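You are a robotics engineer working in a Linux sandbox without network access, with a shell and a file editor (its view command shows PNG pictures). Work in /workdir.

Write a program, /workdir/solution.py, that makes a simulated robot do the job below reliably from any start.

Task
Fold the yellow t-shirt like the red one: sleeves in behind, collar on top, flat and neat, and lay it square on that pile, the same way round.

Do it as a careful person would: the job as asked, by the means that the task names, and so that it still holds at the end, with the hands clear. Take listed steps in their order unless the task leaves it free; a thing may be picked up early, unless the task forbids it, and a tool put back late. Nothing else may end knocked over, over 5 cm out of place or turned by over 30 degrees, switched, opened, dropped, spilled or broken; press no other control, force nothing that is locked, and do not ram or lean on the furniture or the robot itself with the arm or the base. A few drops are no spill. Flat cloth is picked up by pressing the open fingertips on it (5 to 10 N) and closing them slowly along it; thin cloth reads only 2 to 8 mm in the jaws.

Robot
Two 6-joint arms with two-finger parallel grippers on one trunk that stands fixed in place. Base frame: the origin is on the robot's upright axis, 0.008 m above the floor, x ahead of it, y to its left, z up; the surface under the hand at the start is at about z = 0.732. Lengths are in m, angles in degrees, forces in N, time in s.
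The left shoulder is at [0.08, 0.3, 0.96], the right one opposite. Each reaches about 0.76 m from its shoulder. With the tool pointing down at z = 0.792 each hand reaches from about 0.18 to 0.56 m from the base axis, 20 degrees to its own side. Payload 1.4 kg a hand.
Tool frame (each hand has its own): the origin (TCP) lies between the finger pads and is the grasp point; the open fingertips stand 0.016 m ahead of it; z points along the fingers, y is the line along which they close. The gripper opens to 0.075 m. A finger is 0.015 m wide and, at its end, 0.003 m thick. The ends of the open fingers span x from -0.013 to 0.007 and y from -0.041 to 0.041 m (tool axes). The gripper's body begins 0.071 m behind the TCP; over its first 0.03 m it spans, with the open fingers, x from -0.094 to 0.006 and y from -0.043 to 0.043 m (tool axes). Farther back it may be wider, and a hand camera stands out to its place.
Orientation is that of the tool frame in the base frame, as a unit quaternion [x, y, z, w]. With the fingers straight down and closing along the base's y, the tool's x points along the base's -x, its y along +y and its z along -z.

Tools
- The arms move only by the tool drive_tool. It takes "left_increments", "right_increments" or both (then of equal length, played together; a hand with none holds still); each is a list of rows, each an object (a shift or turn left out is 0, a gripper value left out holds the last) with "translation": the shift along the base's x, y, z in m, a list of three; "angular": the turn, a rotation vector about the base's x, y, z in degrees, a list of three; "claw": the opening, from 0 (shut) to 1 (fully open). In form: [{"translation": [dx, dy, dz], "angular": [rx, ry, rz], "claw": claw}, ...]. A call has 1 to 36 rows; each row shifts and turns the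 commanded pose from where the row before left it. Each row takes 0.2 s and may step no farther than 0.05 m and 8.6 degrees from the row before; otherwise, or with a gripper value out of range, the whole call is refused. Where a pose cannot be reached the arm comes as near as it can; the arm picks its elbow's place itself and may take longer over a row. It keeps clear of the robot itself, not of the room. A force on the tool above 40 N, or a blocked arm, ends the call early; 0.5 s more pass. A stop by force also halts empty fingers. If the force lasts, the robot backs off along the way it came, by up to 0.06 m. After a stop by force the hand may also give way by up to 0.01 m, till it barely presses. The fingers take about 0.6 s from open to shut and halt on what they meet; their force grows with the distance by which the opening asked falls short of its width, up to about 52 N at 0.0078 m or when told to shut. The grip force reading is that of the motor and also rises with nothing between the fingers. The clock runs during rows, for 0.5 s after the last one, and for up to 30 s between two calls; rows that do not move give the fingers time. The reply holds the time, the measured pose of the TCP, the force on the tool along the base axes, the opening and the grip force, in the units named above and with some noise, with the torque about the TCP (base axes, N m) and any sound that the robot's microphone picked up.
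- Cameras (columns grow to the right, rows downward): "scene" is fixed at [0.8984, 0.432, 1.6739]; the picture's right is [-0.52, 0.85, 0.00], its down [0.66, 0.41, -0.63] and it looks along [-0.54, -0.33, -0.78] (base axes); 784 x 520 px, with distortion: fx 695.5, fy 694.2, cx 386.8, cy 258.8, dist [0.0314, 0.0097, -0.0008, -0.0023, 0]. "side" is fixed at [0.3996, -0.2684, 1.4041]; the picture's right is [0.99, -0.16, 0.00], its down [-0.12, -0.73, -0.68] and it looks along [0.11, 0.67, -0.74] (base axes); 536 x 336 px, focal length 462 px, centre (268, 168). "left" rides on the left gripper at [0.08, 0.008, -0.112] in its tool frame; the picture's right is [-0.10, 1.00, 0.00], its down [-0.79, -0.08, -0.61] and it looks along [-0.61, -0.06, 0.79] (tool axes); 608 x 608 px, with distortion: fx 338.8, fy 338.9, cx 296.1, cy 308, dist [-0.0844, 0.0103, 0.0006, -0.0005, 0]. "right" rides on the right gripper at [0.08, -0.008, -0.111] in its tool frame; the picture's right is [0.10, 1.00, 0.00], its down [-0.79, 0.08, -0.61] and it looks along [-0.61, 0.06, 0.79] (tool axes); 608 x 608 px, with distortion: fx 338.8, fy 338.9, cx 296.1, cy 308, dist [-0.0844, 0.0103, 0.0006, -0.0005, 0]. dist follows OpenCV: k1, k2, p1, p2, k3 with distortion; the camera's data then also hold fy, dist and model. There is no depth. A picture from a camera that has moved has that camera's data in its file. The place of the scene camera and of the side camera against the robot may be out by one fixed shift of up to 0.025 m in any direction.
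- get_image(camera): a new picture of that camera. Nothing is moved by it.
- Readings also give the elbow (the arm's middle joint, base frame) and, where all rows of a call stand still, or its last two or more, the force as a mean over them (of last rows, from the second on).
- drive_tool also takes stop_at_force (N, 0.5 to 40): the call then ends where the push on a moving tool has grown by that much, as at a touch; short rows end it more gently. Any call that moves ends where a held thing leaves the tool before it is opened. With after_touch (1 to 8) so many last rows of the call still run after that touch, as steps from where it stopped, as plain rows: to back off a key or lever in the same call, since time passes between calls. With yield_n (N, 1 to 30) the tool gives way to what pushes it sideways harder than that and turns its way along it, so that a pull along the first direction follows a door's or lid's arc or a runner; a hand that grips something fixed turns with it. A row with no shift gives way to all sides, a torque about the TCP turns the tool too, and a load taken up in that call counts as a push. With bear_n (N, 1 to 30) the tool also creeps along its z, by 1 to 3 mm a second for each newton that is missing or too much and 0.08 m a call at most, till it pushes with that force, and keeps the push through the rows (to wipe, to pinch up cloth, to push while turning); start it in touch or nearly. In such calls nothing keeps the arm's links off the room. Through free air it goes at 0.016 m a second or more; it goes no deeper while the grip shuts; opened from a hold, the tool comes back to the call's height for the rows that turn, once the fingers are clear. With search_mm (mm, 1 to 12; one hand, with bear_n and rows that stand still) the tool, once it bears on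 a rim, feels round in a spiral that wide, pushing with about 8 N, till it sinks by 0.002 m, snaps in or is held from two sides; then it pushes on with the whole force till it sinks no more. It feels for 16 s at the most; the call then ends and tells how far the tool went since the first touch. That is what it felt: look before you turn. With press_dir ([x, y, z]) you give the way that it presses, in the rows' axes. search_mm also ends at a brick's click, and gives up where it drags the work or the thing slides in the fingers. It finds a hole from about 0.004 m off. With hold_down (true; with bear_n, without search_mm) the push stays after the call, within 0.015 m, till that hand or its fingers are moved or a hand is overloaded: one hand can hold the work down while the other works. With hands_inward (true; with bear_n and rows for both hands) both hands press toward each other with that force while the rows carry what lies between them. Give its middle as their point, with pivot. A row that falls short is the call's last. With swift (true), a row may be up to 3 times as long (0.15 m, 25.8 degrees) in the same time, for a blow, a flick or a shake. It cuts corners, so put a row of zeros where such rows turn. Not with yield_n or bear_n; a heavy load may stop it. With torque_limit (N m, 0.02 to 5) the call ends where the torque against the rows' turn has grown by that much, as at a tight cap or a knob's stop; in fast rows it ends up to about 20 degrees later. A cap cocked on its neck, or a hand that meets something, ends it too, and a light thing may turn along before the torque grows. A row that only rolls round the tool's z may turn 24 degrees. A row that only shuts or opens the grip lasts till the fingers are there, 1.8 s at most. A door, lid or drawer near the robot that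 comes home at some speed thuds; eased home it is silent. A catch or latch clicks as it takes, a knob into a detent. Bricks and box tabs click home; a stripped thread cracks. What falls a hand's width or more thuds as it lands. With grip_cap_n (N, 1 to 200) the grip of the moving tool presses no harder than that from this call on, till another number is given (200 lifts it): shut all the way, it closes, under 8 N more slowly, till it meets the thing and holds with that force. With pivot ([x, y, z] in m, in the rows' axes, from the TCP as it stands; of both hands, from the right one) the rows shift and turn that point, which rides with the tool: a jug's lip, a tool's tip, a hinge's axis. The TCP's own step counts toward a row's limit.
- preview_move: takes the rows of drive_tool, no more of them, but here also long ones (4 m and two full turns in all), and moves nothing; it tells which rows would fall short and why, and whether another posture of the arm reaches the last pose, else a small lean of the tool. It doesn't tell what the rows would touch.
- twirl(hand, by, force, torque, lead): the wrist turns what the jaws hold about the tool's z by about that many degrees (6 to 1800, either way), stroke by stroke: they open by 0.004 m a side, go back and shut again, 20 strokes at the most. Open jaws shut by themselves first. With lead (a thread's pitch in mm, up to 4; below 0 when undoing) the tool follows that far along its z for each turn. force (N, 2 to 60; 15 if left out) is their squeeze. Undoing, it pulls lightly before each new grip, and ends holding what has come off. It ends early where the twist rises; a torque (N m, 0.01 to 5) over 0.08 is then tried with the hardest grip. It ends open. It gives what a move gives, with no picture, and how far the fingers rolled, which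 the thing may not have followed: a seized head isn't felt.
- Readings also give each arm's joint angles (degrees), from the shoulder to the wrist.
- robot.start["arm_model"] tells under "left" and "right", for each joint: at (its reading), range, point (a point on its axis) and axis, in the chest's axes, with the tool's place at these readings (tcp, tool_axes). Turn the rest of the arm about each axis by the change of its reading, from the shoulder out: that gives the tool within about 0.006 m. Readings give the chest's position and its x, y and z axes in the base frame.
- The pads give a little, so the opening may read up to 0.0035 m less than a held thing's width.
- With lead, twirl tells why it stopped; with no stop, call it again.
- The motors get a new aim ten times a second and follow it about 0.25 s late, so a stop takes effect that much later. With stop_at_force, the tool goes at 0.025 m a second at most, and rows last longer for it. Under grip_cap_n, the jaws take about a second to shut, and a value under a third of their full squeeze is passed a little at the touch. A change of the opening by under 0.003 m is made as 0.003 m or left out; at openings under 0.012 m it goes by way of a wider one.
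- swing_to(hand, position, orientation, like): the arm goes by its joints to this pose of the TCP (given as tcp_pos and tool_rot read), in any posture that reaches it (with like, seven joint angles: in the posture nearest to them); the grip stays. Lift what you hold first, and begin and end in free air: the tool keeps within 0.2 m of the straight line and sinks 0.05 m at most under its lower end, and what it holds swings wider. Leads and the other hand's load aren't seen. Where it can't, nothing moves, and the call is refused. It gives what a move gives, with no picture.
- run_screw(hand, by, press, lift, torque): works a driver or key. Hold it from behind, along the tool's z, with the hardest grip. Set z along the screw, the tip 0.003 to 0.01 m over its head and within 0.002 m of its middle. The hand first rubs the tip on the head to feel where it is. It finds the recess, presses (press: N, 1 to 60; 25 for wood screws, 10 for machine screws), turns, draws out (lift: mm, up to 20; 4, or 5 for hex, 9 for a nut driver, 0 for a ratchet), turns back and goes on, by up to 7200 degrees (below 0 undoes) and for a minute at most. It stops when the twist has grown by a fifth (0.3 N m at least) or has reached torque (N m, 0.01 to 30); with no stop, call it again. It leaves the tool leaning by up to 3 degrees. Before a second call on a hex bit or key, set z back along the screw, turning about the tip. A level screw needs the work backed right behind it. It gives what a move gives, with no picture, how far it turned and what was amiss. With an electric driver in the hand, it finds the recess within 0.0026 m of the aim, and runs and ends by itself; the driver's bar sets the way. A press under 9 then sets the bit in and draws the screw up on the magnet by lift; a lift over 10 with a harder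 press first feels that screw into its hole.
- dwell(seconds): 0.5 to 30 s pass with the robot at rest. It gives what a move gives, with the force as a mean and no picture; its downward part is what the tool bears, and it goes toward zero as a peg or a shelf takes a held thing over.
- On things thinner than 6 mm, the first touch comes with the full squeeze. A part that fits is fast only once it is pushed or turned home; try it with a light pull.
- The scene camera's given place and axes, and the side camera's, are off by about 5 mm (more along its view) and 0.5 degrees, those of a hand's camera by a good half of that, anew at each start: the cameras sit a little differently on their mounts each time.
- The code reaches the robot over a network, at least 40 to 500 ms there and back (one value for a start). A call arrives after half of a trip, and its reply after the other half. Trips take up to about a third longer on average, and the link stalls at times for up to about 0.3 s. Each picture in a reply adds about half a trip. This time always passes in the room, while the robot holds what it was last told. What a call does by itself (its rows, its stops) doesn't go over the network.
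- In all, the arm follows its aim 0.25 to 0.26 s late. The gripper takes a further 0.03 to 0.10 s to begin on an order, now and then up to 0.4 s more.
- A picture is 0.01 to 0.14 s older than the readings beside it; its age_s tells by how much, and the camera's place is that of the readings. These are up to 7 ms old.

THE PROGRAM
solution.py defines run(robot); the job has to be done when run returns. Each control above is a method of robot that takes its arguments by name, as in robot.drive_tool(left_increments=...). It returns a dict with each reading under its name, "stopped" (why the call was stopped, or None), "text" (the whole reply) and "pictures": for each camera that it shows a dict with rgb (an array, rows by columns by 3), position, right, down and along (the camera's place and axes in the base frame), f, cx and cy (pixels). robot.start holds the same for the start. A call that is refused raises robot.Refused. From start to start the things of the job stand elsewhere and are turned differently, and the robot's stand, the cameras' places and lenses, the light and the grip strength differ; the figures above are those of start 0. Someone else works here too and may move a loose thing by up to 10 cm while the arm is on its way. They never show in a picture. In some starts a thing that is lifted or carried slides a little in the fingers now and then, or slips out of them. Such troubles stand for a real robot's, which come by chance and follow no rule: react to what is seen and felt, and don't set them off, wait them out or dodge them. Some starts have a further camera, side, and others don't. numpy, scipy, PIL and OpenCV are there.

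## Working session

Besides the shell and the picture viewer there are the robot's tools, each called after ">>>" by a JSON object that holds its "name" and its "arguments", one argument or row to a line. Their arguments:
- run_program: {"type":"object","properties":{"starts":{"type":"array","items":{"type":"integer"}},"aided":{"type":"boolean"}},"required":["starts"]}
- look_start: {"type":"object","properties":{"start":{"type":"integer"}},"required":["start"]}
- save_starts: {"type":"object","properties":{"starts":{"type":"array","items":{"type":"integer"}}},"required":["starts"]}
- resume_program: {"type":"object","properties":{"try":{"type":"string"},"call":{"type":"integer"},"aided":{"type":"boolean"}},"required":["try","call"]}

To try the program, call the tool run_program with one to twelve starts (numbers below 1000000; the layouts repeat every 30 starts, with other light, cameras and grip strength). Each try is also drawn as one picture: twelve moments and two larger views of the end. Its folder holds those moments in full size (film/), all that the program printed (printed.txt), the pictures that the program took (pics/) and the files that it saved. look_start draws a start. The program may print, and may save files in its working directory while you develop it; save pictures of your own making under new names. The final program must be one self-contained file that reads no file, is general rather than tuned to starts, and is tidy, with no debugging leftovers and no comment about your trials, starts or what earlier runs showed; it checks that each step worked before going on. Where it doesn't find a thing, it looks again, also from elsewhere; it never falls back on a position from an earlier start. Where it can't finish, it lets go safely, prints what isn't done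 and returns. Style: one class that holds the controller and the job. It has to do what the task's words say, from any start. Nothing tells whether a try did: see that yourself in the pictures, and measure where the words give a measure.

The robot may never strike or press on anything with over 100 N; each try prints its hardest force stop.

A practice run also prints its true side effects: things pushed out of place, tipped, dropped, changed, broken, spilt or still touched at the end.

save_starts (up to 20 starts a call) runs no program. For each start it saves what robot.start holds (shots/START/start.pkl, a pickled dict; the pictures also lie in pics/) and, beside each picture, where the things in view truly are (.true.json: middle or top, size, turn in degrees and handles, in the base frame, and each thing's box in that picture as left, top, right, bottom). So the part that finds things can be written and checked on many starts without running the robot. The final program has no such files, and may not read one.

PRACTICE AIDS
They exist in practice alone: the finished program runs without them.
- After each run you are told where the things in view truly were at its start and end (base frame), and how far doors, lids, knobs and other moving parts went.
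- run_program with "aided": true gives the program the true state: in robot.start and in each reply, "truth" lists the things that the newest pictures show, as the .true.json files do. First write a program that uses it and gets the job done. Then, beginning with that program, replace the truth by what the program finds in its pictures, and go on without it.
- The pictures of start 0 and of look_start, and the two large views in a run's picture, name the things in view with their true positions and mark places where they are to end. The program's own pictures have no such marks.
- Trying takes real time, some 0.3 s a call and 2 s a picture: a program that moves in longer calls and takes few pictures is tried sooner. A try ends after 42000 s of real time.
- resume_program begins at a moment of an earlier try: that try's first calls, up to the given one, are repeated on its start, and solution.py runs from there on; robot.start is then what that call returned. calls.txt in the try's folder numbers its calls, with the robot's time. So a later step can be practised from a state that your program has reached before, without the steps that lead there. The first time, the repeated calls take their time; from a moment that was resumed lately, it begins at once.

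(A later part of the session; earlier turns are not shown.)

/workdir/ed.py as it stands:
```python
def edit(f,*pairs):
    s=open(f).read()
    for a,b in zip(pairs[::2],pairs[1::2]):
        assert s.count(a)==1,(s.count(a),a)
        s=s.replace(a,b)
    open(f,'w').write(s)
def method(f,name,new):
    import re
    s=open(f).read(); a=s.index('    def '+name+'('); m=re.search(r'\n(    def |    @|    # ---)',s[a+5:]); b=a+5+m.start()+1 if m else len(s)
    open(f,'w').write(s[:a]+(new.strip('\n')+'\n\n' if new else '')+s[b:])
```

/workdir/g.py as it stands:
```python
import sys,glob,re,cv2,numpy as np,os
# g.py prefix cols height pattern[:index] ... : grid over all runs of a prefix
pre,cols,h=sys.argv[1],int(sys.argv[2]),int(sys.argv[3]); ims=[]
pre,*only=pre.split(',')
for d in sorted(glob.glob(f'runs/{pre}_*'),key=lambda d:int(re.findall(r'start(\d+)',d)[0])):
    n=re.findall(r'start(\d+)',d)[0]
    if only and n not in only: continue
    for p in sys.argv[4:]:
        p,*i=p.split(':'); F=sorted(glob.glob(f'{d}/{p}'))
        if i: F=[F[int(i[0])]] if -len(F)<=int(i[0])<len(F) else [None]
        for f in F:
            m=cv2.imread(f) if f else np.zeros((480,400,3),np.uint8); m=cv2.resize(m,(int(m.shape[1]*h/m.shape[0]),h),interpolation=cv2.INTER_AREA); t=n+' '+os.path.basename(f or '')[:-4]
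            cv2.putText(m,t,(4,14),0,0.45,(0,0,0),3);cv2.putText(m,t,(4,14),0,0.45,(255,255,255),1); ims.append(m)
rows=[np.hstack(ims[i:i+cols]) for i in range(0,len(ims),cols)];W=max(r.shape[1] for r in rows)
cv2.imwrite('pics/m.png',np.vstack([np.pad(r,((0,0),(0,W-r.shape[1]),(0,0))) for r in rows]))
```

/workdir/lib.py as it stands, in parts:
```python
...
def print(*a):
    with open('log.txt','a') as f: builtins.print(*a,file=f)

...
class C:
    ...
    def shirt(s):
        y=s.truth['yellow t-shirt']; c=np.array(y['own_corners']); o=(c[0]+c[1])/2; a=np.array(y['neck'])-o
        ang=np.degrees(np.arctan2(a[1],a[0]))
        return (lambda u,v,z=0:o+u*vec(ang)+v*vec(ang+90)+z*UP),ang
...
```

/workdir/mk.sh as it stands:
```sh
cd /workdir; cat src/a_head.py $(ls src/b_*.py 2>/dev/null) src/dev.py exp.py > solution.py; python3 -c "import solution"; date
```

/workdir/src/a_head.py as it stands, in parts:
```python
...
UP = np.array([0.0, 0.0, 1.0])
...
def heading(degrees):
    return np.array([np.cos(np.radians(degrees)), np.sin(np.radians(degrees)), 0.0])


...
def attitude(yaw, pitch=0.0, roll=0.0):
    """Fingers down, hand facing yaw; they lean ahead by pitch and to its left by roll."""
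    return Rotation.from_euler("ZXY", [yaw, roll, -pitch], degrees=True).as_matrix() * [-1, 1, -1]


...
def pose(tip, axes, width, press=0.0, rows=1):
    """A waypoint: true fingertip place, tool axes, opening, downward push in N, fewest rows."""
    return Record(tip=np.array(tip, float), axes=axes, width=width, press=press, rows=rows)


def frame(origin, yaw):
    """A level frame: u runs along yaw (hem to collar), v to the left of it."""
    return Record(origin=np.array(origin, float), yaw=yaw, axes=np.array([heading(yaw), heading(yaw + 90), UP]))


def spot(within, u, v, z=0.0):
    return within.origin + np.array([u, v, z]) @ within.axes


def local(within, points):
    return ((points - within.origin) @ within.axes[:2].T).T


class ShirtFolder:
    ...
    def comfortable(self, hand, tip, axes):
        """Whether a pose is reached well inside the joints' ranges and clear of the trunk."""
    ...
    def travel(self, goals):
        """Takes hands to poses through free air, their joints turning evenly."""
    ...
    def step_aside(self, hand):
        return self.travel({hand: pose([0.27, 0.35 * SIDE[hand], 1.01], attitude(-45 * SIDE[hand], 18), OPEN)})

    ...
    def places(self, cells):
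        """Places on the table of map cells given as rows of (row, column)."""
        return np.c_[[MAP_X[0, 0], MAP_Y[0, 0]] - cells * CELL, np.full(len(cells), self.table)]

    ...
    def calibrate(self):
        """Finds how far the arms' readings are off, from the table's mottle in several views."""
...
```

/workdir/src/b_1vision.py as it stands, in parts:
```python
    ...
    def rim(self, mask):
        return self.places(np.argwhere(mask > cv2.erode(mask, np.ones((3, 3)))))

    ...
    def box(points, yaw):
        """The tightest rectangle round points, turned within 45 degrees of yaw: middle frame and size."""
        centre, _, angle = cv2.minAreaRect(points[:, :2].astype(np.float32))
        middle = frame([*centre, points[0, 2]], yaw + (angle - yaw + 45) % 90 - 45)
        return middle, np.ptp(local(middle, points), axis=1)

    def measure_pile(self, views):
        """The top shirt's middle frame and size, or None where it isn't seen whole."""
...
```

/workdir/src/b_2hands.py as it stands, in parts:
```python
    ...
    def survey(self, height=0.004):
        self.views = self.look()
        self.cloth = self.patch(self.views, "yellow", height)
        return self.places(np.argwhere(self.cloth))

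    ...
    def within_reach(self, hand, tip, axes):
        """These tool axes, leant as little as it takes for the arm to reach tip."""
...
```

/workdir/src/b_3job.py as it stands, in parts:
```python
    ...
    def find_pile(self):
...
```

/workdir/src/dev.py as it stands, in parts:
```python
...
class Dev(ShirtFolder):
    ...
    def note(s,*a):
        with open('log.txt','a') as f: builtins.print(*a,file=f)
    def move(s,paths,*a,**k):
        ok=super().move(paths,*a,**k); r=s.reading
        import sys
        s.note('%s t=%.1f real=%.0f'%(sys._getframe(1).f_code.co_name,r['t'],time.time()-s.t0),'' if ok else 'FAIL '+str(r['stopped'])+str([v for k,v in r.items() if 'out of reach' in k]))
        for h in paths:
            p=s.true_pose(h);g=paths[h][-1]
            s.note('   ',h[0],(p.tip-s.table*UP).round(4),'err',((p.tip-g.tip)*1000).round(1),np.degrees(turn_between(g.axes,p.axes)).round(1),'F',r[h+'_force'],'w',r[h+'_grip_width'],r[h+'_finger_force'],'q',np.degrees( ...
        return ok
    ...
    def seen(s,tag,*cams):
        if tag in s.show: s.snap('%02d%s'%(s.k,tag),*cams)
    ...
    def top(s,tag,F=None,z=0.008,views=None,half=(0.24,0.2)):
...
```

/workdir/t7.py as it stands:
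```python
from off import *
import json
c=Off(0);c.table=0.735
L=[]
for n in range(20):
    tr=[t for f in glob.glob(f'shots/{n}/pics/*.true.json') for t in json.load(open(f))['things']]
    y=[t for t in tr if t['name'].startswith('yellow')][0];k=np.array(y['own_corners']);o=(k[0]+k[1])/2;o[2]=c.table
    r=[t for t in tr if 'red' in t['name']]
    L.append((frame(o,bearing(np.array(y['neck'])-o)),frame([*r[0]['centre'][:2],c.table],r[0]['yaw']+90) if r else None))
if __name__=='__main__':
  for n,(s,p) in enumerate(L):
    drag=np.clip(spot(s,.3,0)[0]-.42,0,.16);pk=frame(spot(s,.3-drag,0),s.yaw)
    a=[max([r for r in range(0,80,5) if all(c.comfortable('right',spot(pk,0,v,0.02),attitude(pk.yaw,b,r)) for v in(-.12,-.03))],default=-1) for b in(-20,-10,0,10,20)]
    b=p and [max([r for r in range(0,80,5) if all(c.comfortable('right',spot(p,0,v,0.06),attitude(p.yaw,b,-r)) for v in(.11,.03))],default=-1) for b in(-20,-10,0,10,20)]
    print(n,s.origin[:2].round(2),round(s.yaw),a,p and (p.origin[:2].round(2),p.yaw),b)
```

```bash
cd /workdir && cat > t8.py <<'E'
from t7 import *
B=(-15,0,15,30,45,60)
for n,(s,p) in enumerate(L):
    drag=np.clip(spot(s,.3,0)[0]-.42,0,.16);pk=frame(spot(s,.3-drag,0),s.yaw)
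    a=[max([r for r in range(0,80,5) if all(c.comfortable('right',spot(pk,0,-0.05,z)-d*heading(pk.yaw+90-b),attitude(pk.yaw-b,0,r)) for d,z in((0,.02),(.04/np.cos(np.radians(b))+.02,.03)))],default=-1) for b in B]
    e=p and [max([r for r in range(0,80,5) if all(c.comfortable('right',spot(p,0,0.05,0.06)-d*heading(p.yaw-90+b),attitude(p.yaw+b,0,-r)) for d in(0,.04/np.cos(np.radians(b))+.01))],default=-1) for b in B]
    print(n,s.origin[:2].round(2),round(s.yaw),a,p and (p.origin[:2].round(2),p.yaw),e)
E
python3 t8.py
```

```text
0 [0.27 0.17] -2 [75, 75, 75, 70, 65, 60] (array([ 0.53, -0.3 ]), 26.0) [40, 75, 75, 75, 75, 60]
1 [0.24 0.03] 3 [70, 75, 75, 70, 60, 55] (array([ 0.32, -0.45]), -2.0) [65, 75, 75, 50, 45, 20]
2 [0.24 0.07] 3 [75, 75, 75, 70, 60, 55] (array([ 0.55, -0.32]), -26.0) [-1, -1, -1, -1, -1, 75]
3 [0.24 0.08] -11 [75, 75, 70, 60, 55, 45] (array([ 0.35, -0.38]), 3.0) [55, 70, 75, 55, 45, 30]
4 [0.22 0.01] 9 [55, 75, 75, 75, 65, 55] (array([ 0.39, -0.37]), -24.0) [25, 35, 50, 65, 75, 75]
5 [0.21 0.08] 11 [-1, 75, 75, 75, 70, 60] (array([ 0.39, -0.38]), 32.0) [75, 75, 55, 35, 25, 15]
6 [ 0.27 -0.05] -13 [75, 75, 75, 65, 40, 30] (array([ 0.34, -0.51]), -32.0) [35, 50, 65, 75, 75, 75]
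7 [0.29 0.14] -14 [75, 75, 70, 65, 60, -1] (array([ 0.51, -0.3 ]), 42.0) [75, 75, 75, 70, 55, 40]
8 [ 0.24 -0.05] -19 [75, 75, 75, 65, 35, 25] (array([ 0.43, -0.51]), 29.0) [75, 75, 65, 45, 35, -1]
9 [0.21 0.13] -11 [75, 75, 70, 60, 60, -1] (array([ 0.4 , -0.37]), -1.0) [40, 60, 75, 75, 75, 55]
10 [ 0.28 -0.01] -2 [75, 75, 75, 70, 60, 40] (array([ 0.5 , -0.45]), 34.0) [75, 75, 75, 65, 50, 45]
11 [ 0.29 -0.08] -1 [60, 75, 75, 75, 65, 35] (array([ 0.37, -0.48]), 30.0) [75, 55, 40, 25, 20, -1]
12 [0.19 0.01] 3 [70, 75, 75, 75, 60, 50] (array([ 0.27, -0.34]), -5.0) [55, 60, 45, 45, 35, 20]
13 [0.2  0.09] 1 [75, 75, 75, 70, 60, 60] (array([ 0.49, -0.32]), -26.0) [0, 0, 10, 30, 65, 75]
14 [0.27 0.02] 6 [65, 75, 75, 75, 65, 55] (array([ 0.46, -0.34]), 19.0) [55, 70, 75, 75, 70, 40]
15 [ 0.31 -0.  ] 6 [50, 75, 75, 75, 65, 55] (array([ 0.35, -0.41]), -25.0) [35, 45, 60, 70, 75, 60]
16 [0.25 0.01] -3 [75, 75, 75, 70, 55, 40] (array([ 0.46, -0.49]), 34.0) [75, 75, 65, 50, 40, -1]
17 [0.26 0.1 ] -9 [75, 75, 70, 65, 60, 50] (array([ 0.42, -0.32]), 15.0) [50, 65, 75, 75, 75, 45]
18 [0.18 0.1 ] 5 [75, 75, 75, 75, 65, 60] (array([ 0.27, -0.37]), 3.0) [65, 50, 45, 40, 30, -1]
19 [ 0.26 -0.01] -4 [75, 75, 75, 70, 55, 40] (array([ 0.41, -0.45]), 16.0) [75, 75, 75, 70, 40, 25]
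```

```bash
cd /workdir && python3 g.py 012,136,196,316 4 420 '*shut_right*:-1' '*hang_left*' '*laid_right*' 'T*end*'
```

```text
(no output)
```

View /workdir/pics/m.png

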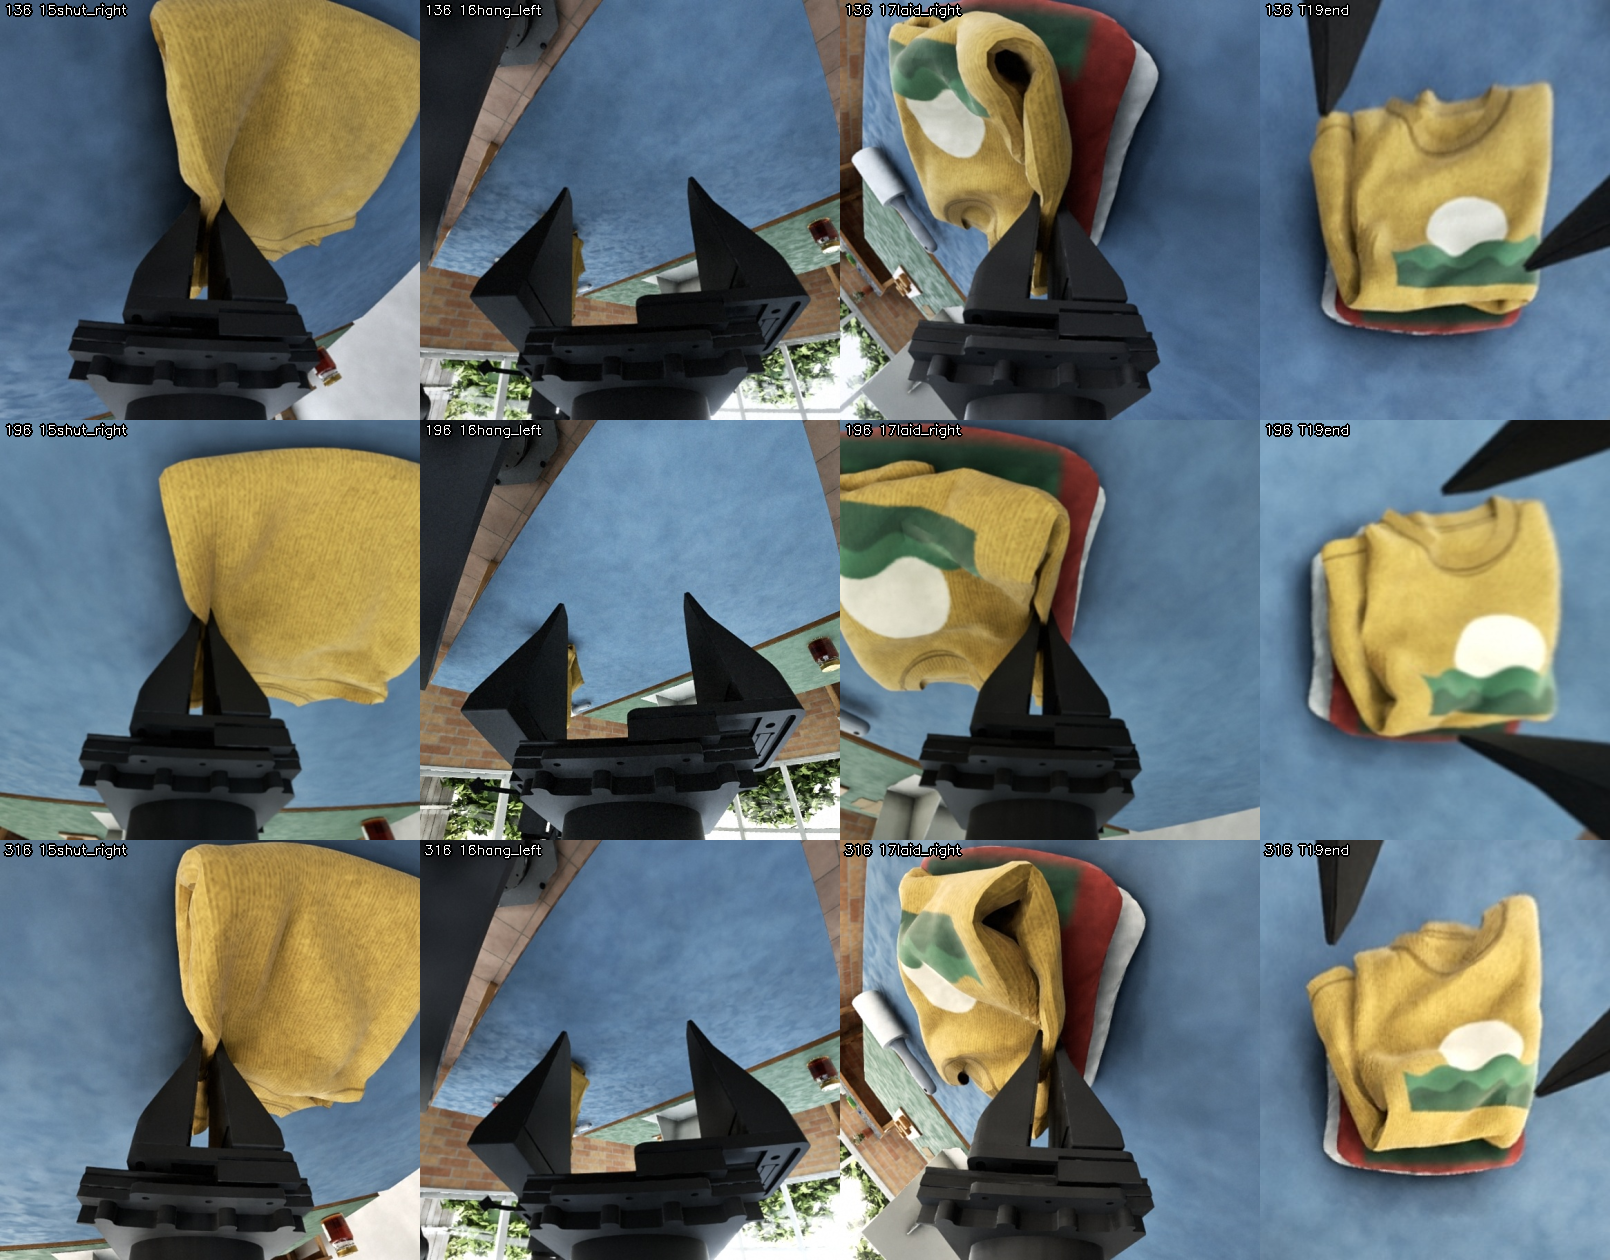

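```bash
cd /workdir && mkdir -p state && python3 - <<'E'
from ed import *
method('src/b_3job.py','carry','''
    def carry(self):
        o = self.o
        packet, size = self.box(self.places(np.argwhere(self.cloth)), self.shirt.yaw)
        u, v = local(packet, self.rim(self.cloth))
        middle = v[np.abs(u) < 0.04]
        width = np.ptp(middle)
        edge = spot(packet, o.gu, middle.min())
        inward, axes = packet.axes[1], attitude(packet.yaw, 0, o.groll)
        apart = axes[:, 1] * np.sign(axes[2, 1])
        jaw = lambda deep, z, w, press=0, rows=1: pose(edge + deep * inward + (z + 0.0025) * UP + w / 2 * apart, axes, w, press, rows)
        self.step_aside("left")
        self.travel({"right": jaw(-0.025, 0.07, o.gw)})
        self.move({"right": [jaw(-0.025, 0.01, o.gw, rows=3), jaw(-0.02, 0, o.gw, o.gpress, 3)]})
        self.seen("down", "right", "left")
        self.move({"right": [jaw(o.deep, 0, o.gw, o.gpress, o.grows)]})
        self.seen("in", "right", "left")
        self.move({"right": [jaw(o.deep + o.more, 0.002, 0, 0, 5), jaw(o.deep + o.more, 0.01, 0, 0, 3)]})
        self.seen("shut", "right")
        pile = self.pile
        at = self.arms["right"].goal.tip
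        hang = width - o.cbite
        go = lambda path, w=0: self.move({"right": [pose(tip, self.within_reach("right", tip, axes), w) for tip, axes in path]}, step=0.028)
        go([(at + far * hang * inward + high * hang * UP, attitude(packet.yaw, 0, lean * o.groll))
            for far, high, lean in ((0.08, 0.3, 0.7), (0.3, 0.65, 0.3), (0.55, 1, 0), (0.55, 1.4, 0))])
        go([(spot(pile, o.gu, -0.02, hang + 0.08), attitude(pile.yaw))])
        self.seen("hang", "scene", "right")
        end = spot(pile, o.gu, width / 2 - o.cbite, o.ez)
        go([(end - far * hang * pile.axes[1] + high * hang * UP, attitude(pile.yaw, 0, -lean * o.eroll))
            for far, high, lean in o.lay])
        self.seen("laid", "scene", "right")
        at = self.arms["right"].goal
        apart = at.axes[:, 1] * np.sign(at.axes[2, 1])
        self.move({"right": [pose(at.tip + 0.015 * apart, at.axes, 0.04, rows=3),
                             pose(at.tip + 0.015 * apart + 0.07 * pile.axes[1], at.axes, 0.04, rows=4),
                             pose(at.tip + 0.1 * UP + 0.08 * pile.axes[1], at.axes, 0.04)]})
''')
E
cat >> src/dev.py <<'E'
    def save(s,tag):
        keep={k:v for k,v in s.__dict__.items() if k not in('robot','o','show','t0','reading')}
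        pickle.dump(keep,open('state_%.1f.pkl'%s.reading['t'],'wb')); s.note('SAVED',tag,s.reading['t'])
    def load(s):
        import glob
        F=sorted(glob.glob('/workdir/runs/*_start%d/state_%.1f.pkl'%(s.n,s.reading['t']))+glob.glob('/workdir/runs/*_start%d_*/state_%.1f.pkl'%(s.n,s.reading['t'])))
        if F: s.__dict__.update(pickle.load(open(F[-1],'rb')))
        return bool(F)
E
cat > exp.py <<'E'
BASE=dict(gu=0,groll=60,gw=0.07,gpress=1,deep=0.025,more=0.02,grows=4,cbite=0.03,ez=0.062,eroll=65,
  lay=((1.2,1.05,0),(1.15,0.8,0.1),(0.85,0.5,0.5),(0.5,0.22,0.85),(0.25,0.08,1),(0,0,1)))
def run(robot):
    c=Dev(robot); c.o=Record(**BASE); c.show=('down','in','shut','hang','laid')
    if not c.load():
        for h,a in c.arms.items():
            c.reading=robot.swing_to(hand=h,position=a.command[0].tolist(),orientation=Rotation.from_matrix(a.command[1]).as_quat().tolist())
        c.pile=c.measure_pile(c.calibrate()); c.pile=c.measure_pile(c.find_pile())
        c.survey(0.012); c.shirt=frame([0.25,0,c.table],-3); c.save('half')
    c.carry()
    c.top('end',c.pile,0.06,c.find_pile(),(0.18,0.15))
E
sh mk.sh
```

```text
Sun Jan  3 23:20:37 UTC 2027
```

>>> {"name": "resume_program", "arguments": {
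  "try": "012_start196",
  "call": 118,
  "aided": true
}}

```text
start 196: the program ran to its end; ended at 256 s after 78 calls; force stops 0; side effects: none; picture: runs/013_start196/film.png
truly, at the start (base frame, m): yellow t-shirt middle [0.454, -0.002, 0.746], its own corners (two of the hem, then the upper outer ends) [[0.24, -0.14, 0.745], [0.259, 0.161, 0.746], [0.569, 0.222, 0.746], [0.541, -0.238, 0.746]], the middle of its top edge [0.634, -0.013, 0.745], 100% lying open; folded red t-shirt middle [0.462, -0.487, 0.774], turned -56.0 degrees; folded white t-shirt middle [0.461, -0.486, 0.753], turned -58.0 degrees
truly, at the end (base frame, m): yellow t-shirt middle [0.458, -0.496, 0.797], its own corners (two of the hem, then the upper outer ends) [[0.484, -0.378, 0.792], [0.564, -0.499, 0.785], [0.513, -0.567, 0.806], [0.485, -0.512, 0.799]], the middle of its top edge [0.529, -0.433, 0.791], 33% lying open; folded red t-shirt middle [0.462, -0.487, 0.774], turned -56.0 degrees; folded white t-shirt middle [0.461, -0.486, 0.753], turned -58.0 degrees
```

```bash
cd /workdir && python3 g.py 013 5 340 '*.jpg' && grep -A40 SAVED runs/013*/log.txt | cut -c1-150 | head -34; grep -n . runs/013*/calls.txt | tail -32 | head -8
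```

```text
SAVED half 221.6
travel t=223.2 real=67 
    l [0.273  0.3528 0.2652] err [ 3.   2.8 -1.3] [ 0.4 -0.6  0.3] F [0.2, -0.3, 0.5] w 0.0749 0.2 q [-16 -15 107  79  75 -61]
travel t=226.2 real=69 
    r [ 0.4161 -0.1095  0.1018] err [ 1.   0.1 -1. ] [-0.5 -0.2 -0. ] F [-0.6, 0.3, 1.0] w 0.0718 0.0 q [  5  34 112  15  32  18]
carry t=228.0 real=70 
    r [ 0.4146 -0.1073  0.0316] err [-1.  -2.6 -1.2] [-0.5  0.5 -0.6] F [-0.5, -0.7, 1.7] w 0.0692 0.1 q [  5  46 113   2  32  19]
SNAP 00down [[0.509, -0.079, 0.754], [0.494, 0.049, 0.763], [0.441, -0.034, 0.76], [0.44, 0.034, 0.755]] [0.524, -0.019, 0.745] top 0.038 0.3
carry t=229.6 real=79 
    r [ 0.4223 -0.0656  0.0314] err [ 2.3 -5.7 -1.4] [-0.6  0.2 -1.2] F [-2.2, -3.6, 3.7] w 0.0688 0.0 q [ 11  46 113  -8  34  30]
SNAP 01in [[0.508, -0.08, 0.753], [0.494, 0.049, 0.763], [0.441, -0.034, 0.76], [0.44, 0.034, 0.755]] [0.524, -0.019, 0.745] top 0.037 0.3
carry t=231.9 real=128 
    r [ 0.4248 -0.0574  0.0097] err [ 4.5 -0.  -2.8] [ 0.1 -0.3 -0.7] F [1.1, 0.3, -0.7] w 0.0087 7.1 q [ 12  51 111 -13  34  31]
SNAP 02shut [[0.51, -0.074, 0.75], [0.495, 0.054, 0.764], [0.444, -0.031, 0.76], [0.441, 0.037, 0.756]] [0.526, -0.014, 0.745] top 0.037 0.3
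<lambda> t=235.6 real=195 
    r [0.4314 0.0345 0.2434] err [ 1.9 -0.4 -5.1] [-0.5  0.3 -0.3] F [-4.2, -2.0, -3.1] w 0.0087 5.7 q [39 44 38 77 89 42]
<lambda> t=240.2 real=279 
    r [ 0.4703 -0.5031  0.2468] err [-2.   2.3 -1.8] [ 0.3 -0.2 -0.2] F [-5.5, 2.6, -2.9] w 0.0087 5.8 q [-22  37  49  81  90 -60]
SNAP 03hang [[0.534, -0.446, 1.0], [0.513, -0.423, 0.798], [0.47, -0.509, 0.82], [0.474, -0.49, 0.887]] [0.551, -0.459, 0.926] top 0.289 0.12
<lambda> t=244.6 real=381 
    r [ 0.421  -0.4346  0.0598] err [ 1.7 -1.2 -2.2] [0.3 0.2 0.8] F [-0.4, -1.1, 0.0] w 0.0087 5.9 q [  5  35 144 -49 139 -59]
SNAP 04laid [[0.483, -0.378, 0.792], [0.564, -0.499, 0.785], [0.514, -0.567, 0.806], [0.484, -0.512, 0.799]] [0.529, -0.434, 0.791] top 0.099 0.32
carry t=247.4 real=422 
    r [ 0.3719 -0.368   0.1606] err [-0.   0.9 -1.4] [0.1 0.1 0.5] F [1.0, -1.5, -1.8] w 0.0395 0.1 q [ 20   5 144   0 150 -37]
travel t=251.0 real=425 
    r [ 0.3713 -0.3813  0.2479] err [ 0.4  0.2 -2.1] [-0.4  0.  -0. ] F [-3.5, 1.1, -1.8] w 0.0749 0.1 q [-16  11  85  76  94  32]
travel t=254.3 real=428 
    r [ 0.3226 -0.4883  0.2478] err [ 2.2  0.1 -2.2] [-0.2 -0.2 -0.3] F [0.1, -0.3, -0.4] w 0.0749 0.0 q [-34  11  85  76  85 -36]
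TOP end top 0.085 0.33 [[0.253, -0.365], [0.34, -0.482], [0.292, -0.552], [0.261, -0.499], [0.301, -0.418]]
165:165 214.9 s get_image
166:166 217.2 s drive_tool
167:167 218.2 s dwell
168:168 218.3 s get_image
169:169 220.5 s drive_tool
170:170 221.6 s dwell
171:171 221.7 s get_image
172:172 221.8 s get_image
```

View /workdir/pics/m.png

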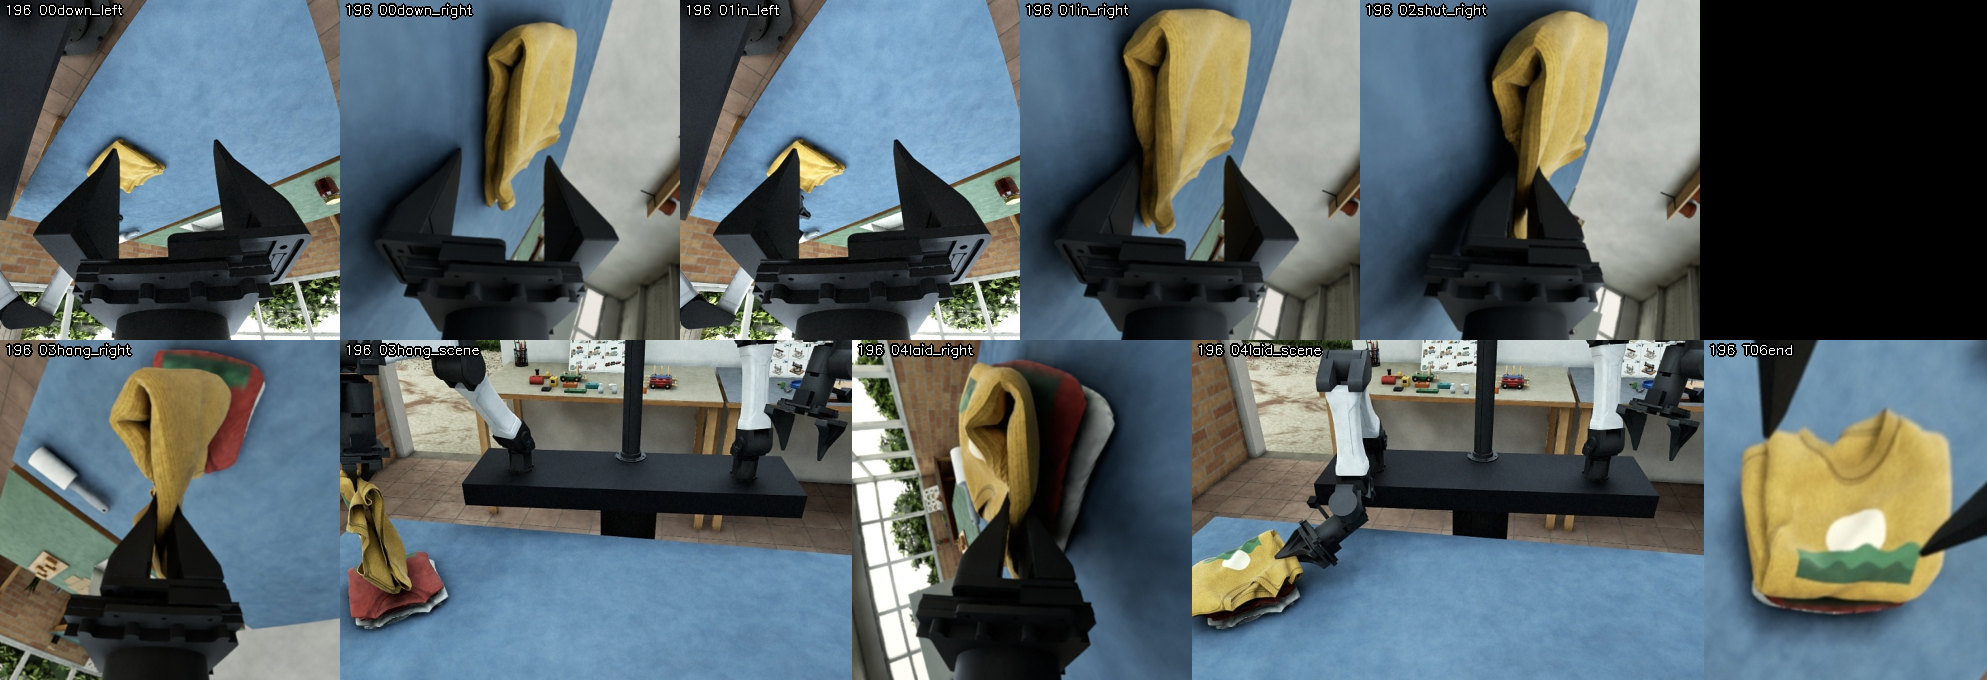

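```bash
cd /workdir && ls runs/013*/film runs/013*/pics | tail -50 | tr '\n' ' ' | tail -c 600; python3 g.py 013 3 600 'T*.jpg' 'pics/*right.png:-1' 'pics/*right.png:-2'
```

```text
ng 170_left.json 170_left.png 171_right.json 171_right.png 174_left.json 174_left.png 175_right.json 175_right.png 179_left.json 179_left.png 180_right.json 180_right.png 195_right.json 195_right.png 199_right.json 199_right.png 202_left.json 202_left.png 203_right.json 203_right.png 207_right.json 207_right.png 208_left.json 208_left.png 210_right.json 210_right.png 211_left.json 211_left.png 214_right.json 214_right.png 217_scene.json 217_scene.png 218_right.json 218_right.png 220_scene.json 220_scene.png 221_right.json 221_right.png 225_right.json 225_right.png 228_right.json 228_right.png 
```

View /workdir/pics/m.png

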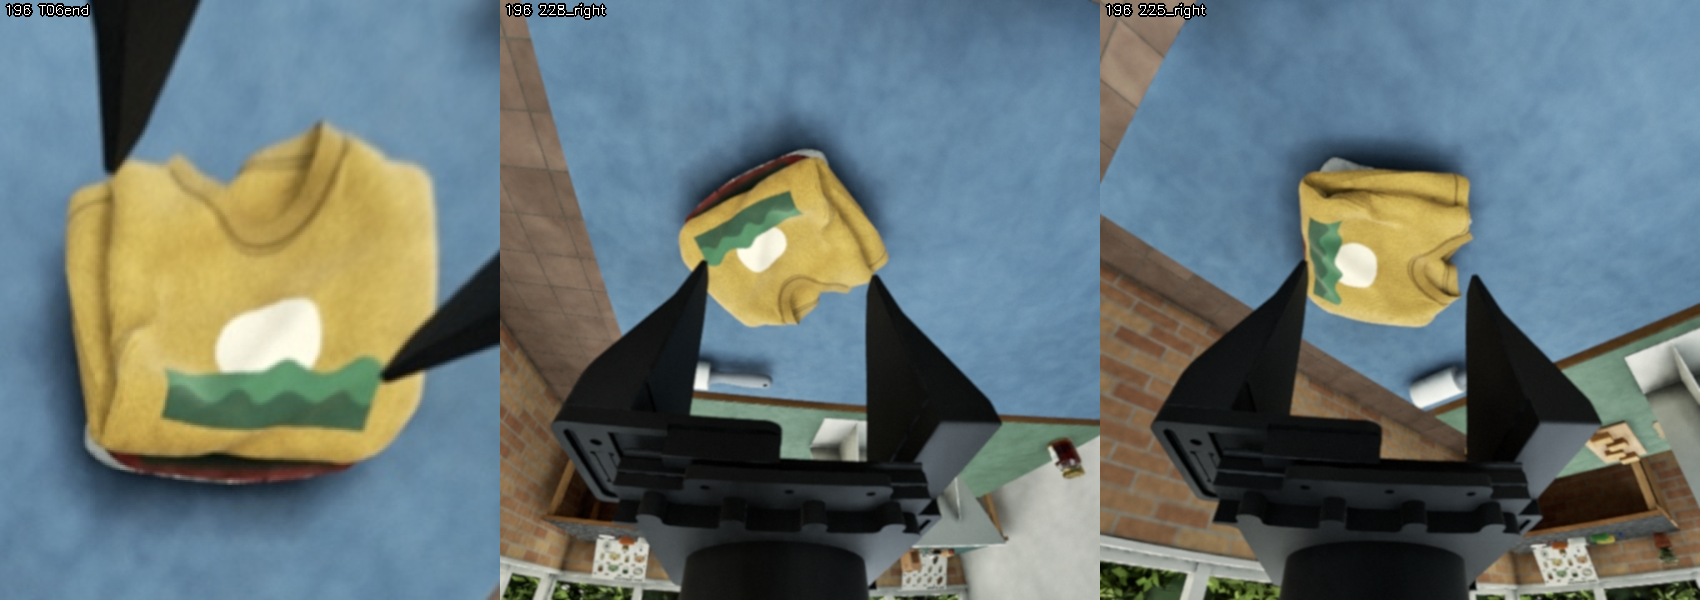

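```bash
cd /workdir && python3 g.py 012,196,316 5 380 '*shut_left*:-1' '*over_left*:-1' '*over_right*:-1' 'T*sleeve*:-1' 'T*half*'
```

```text
(no output)
```

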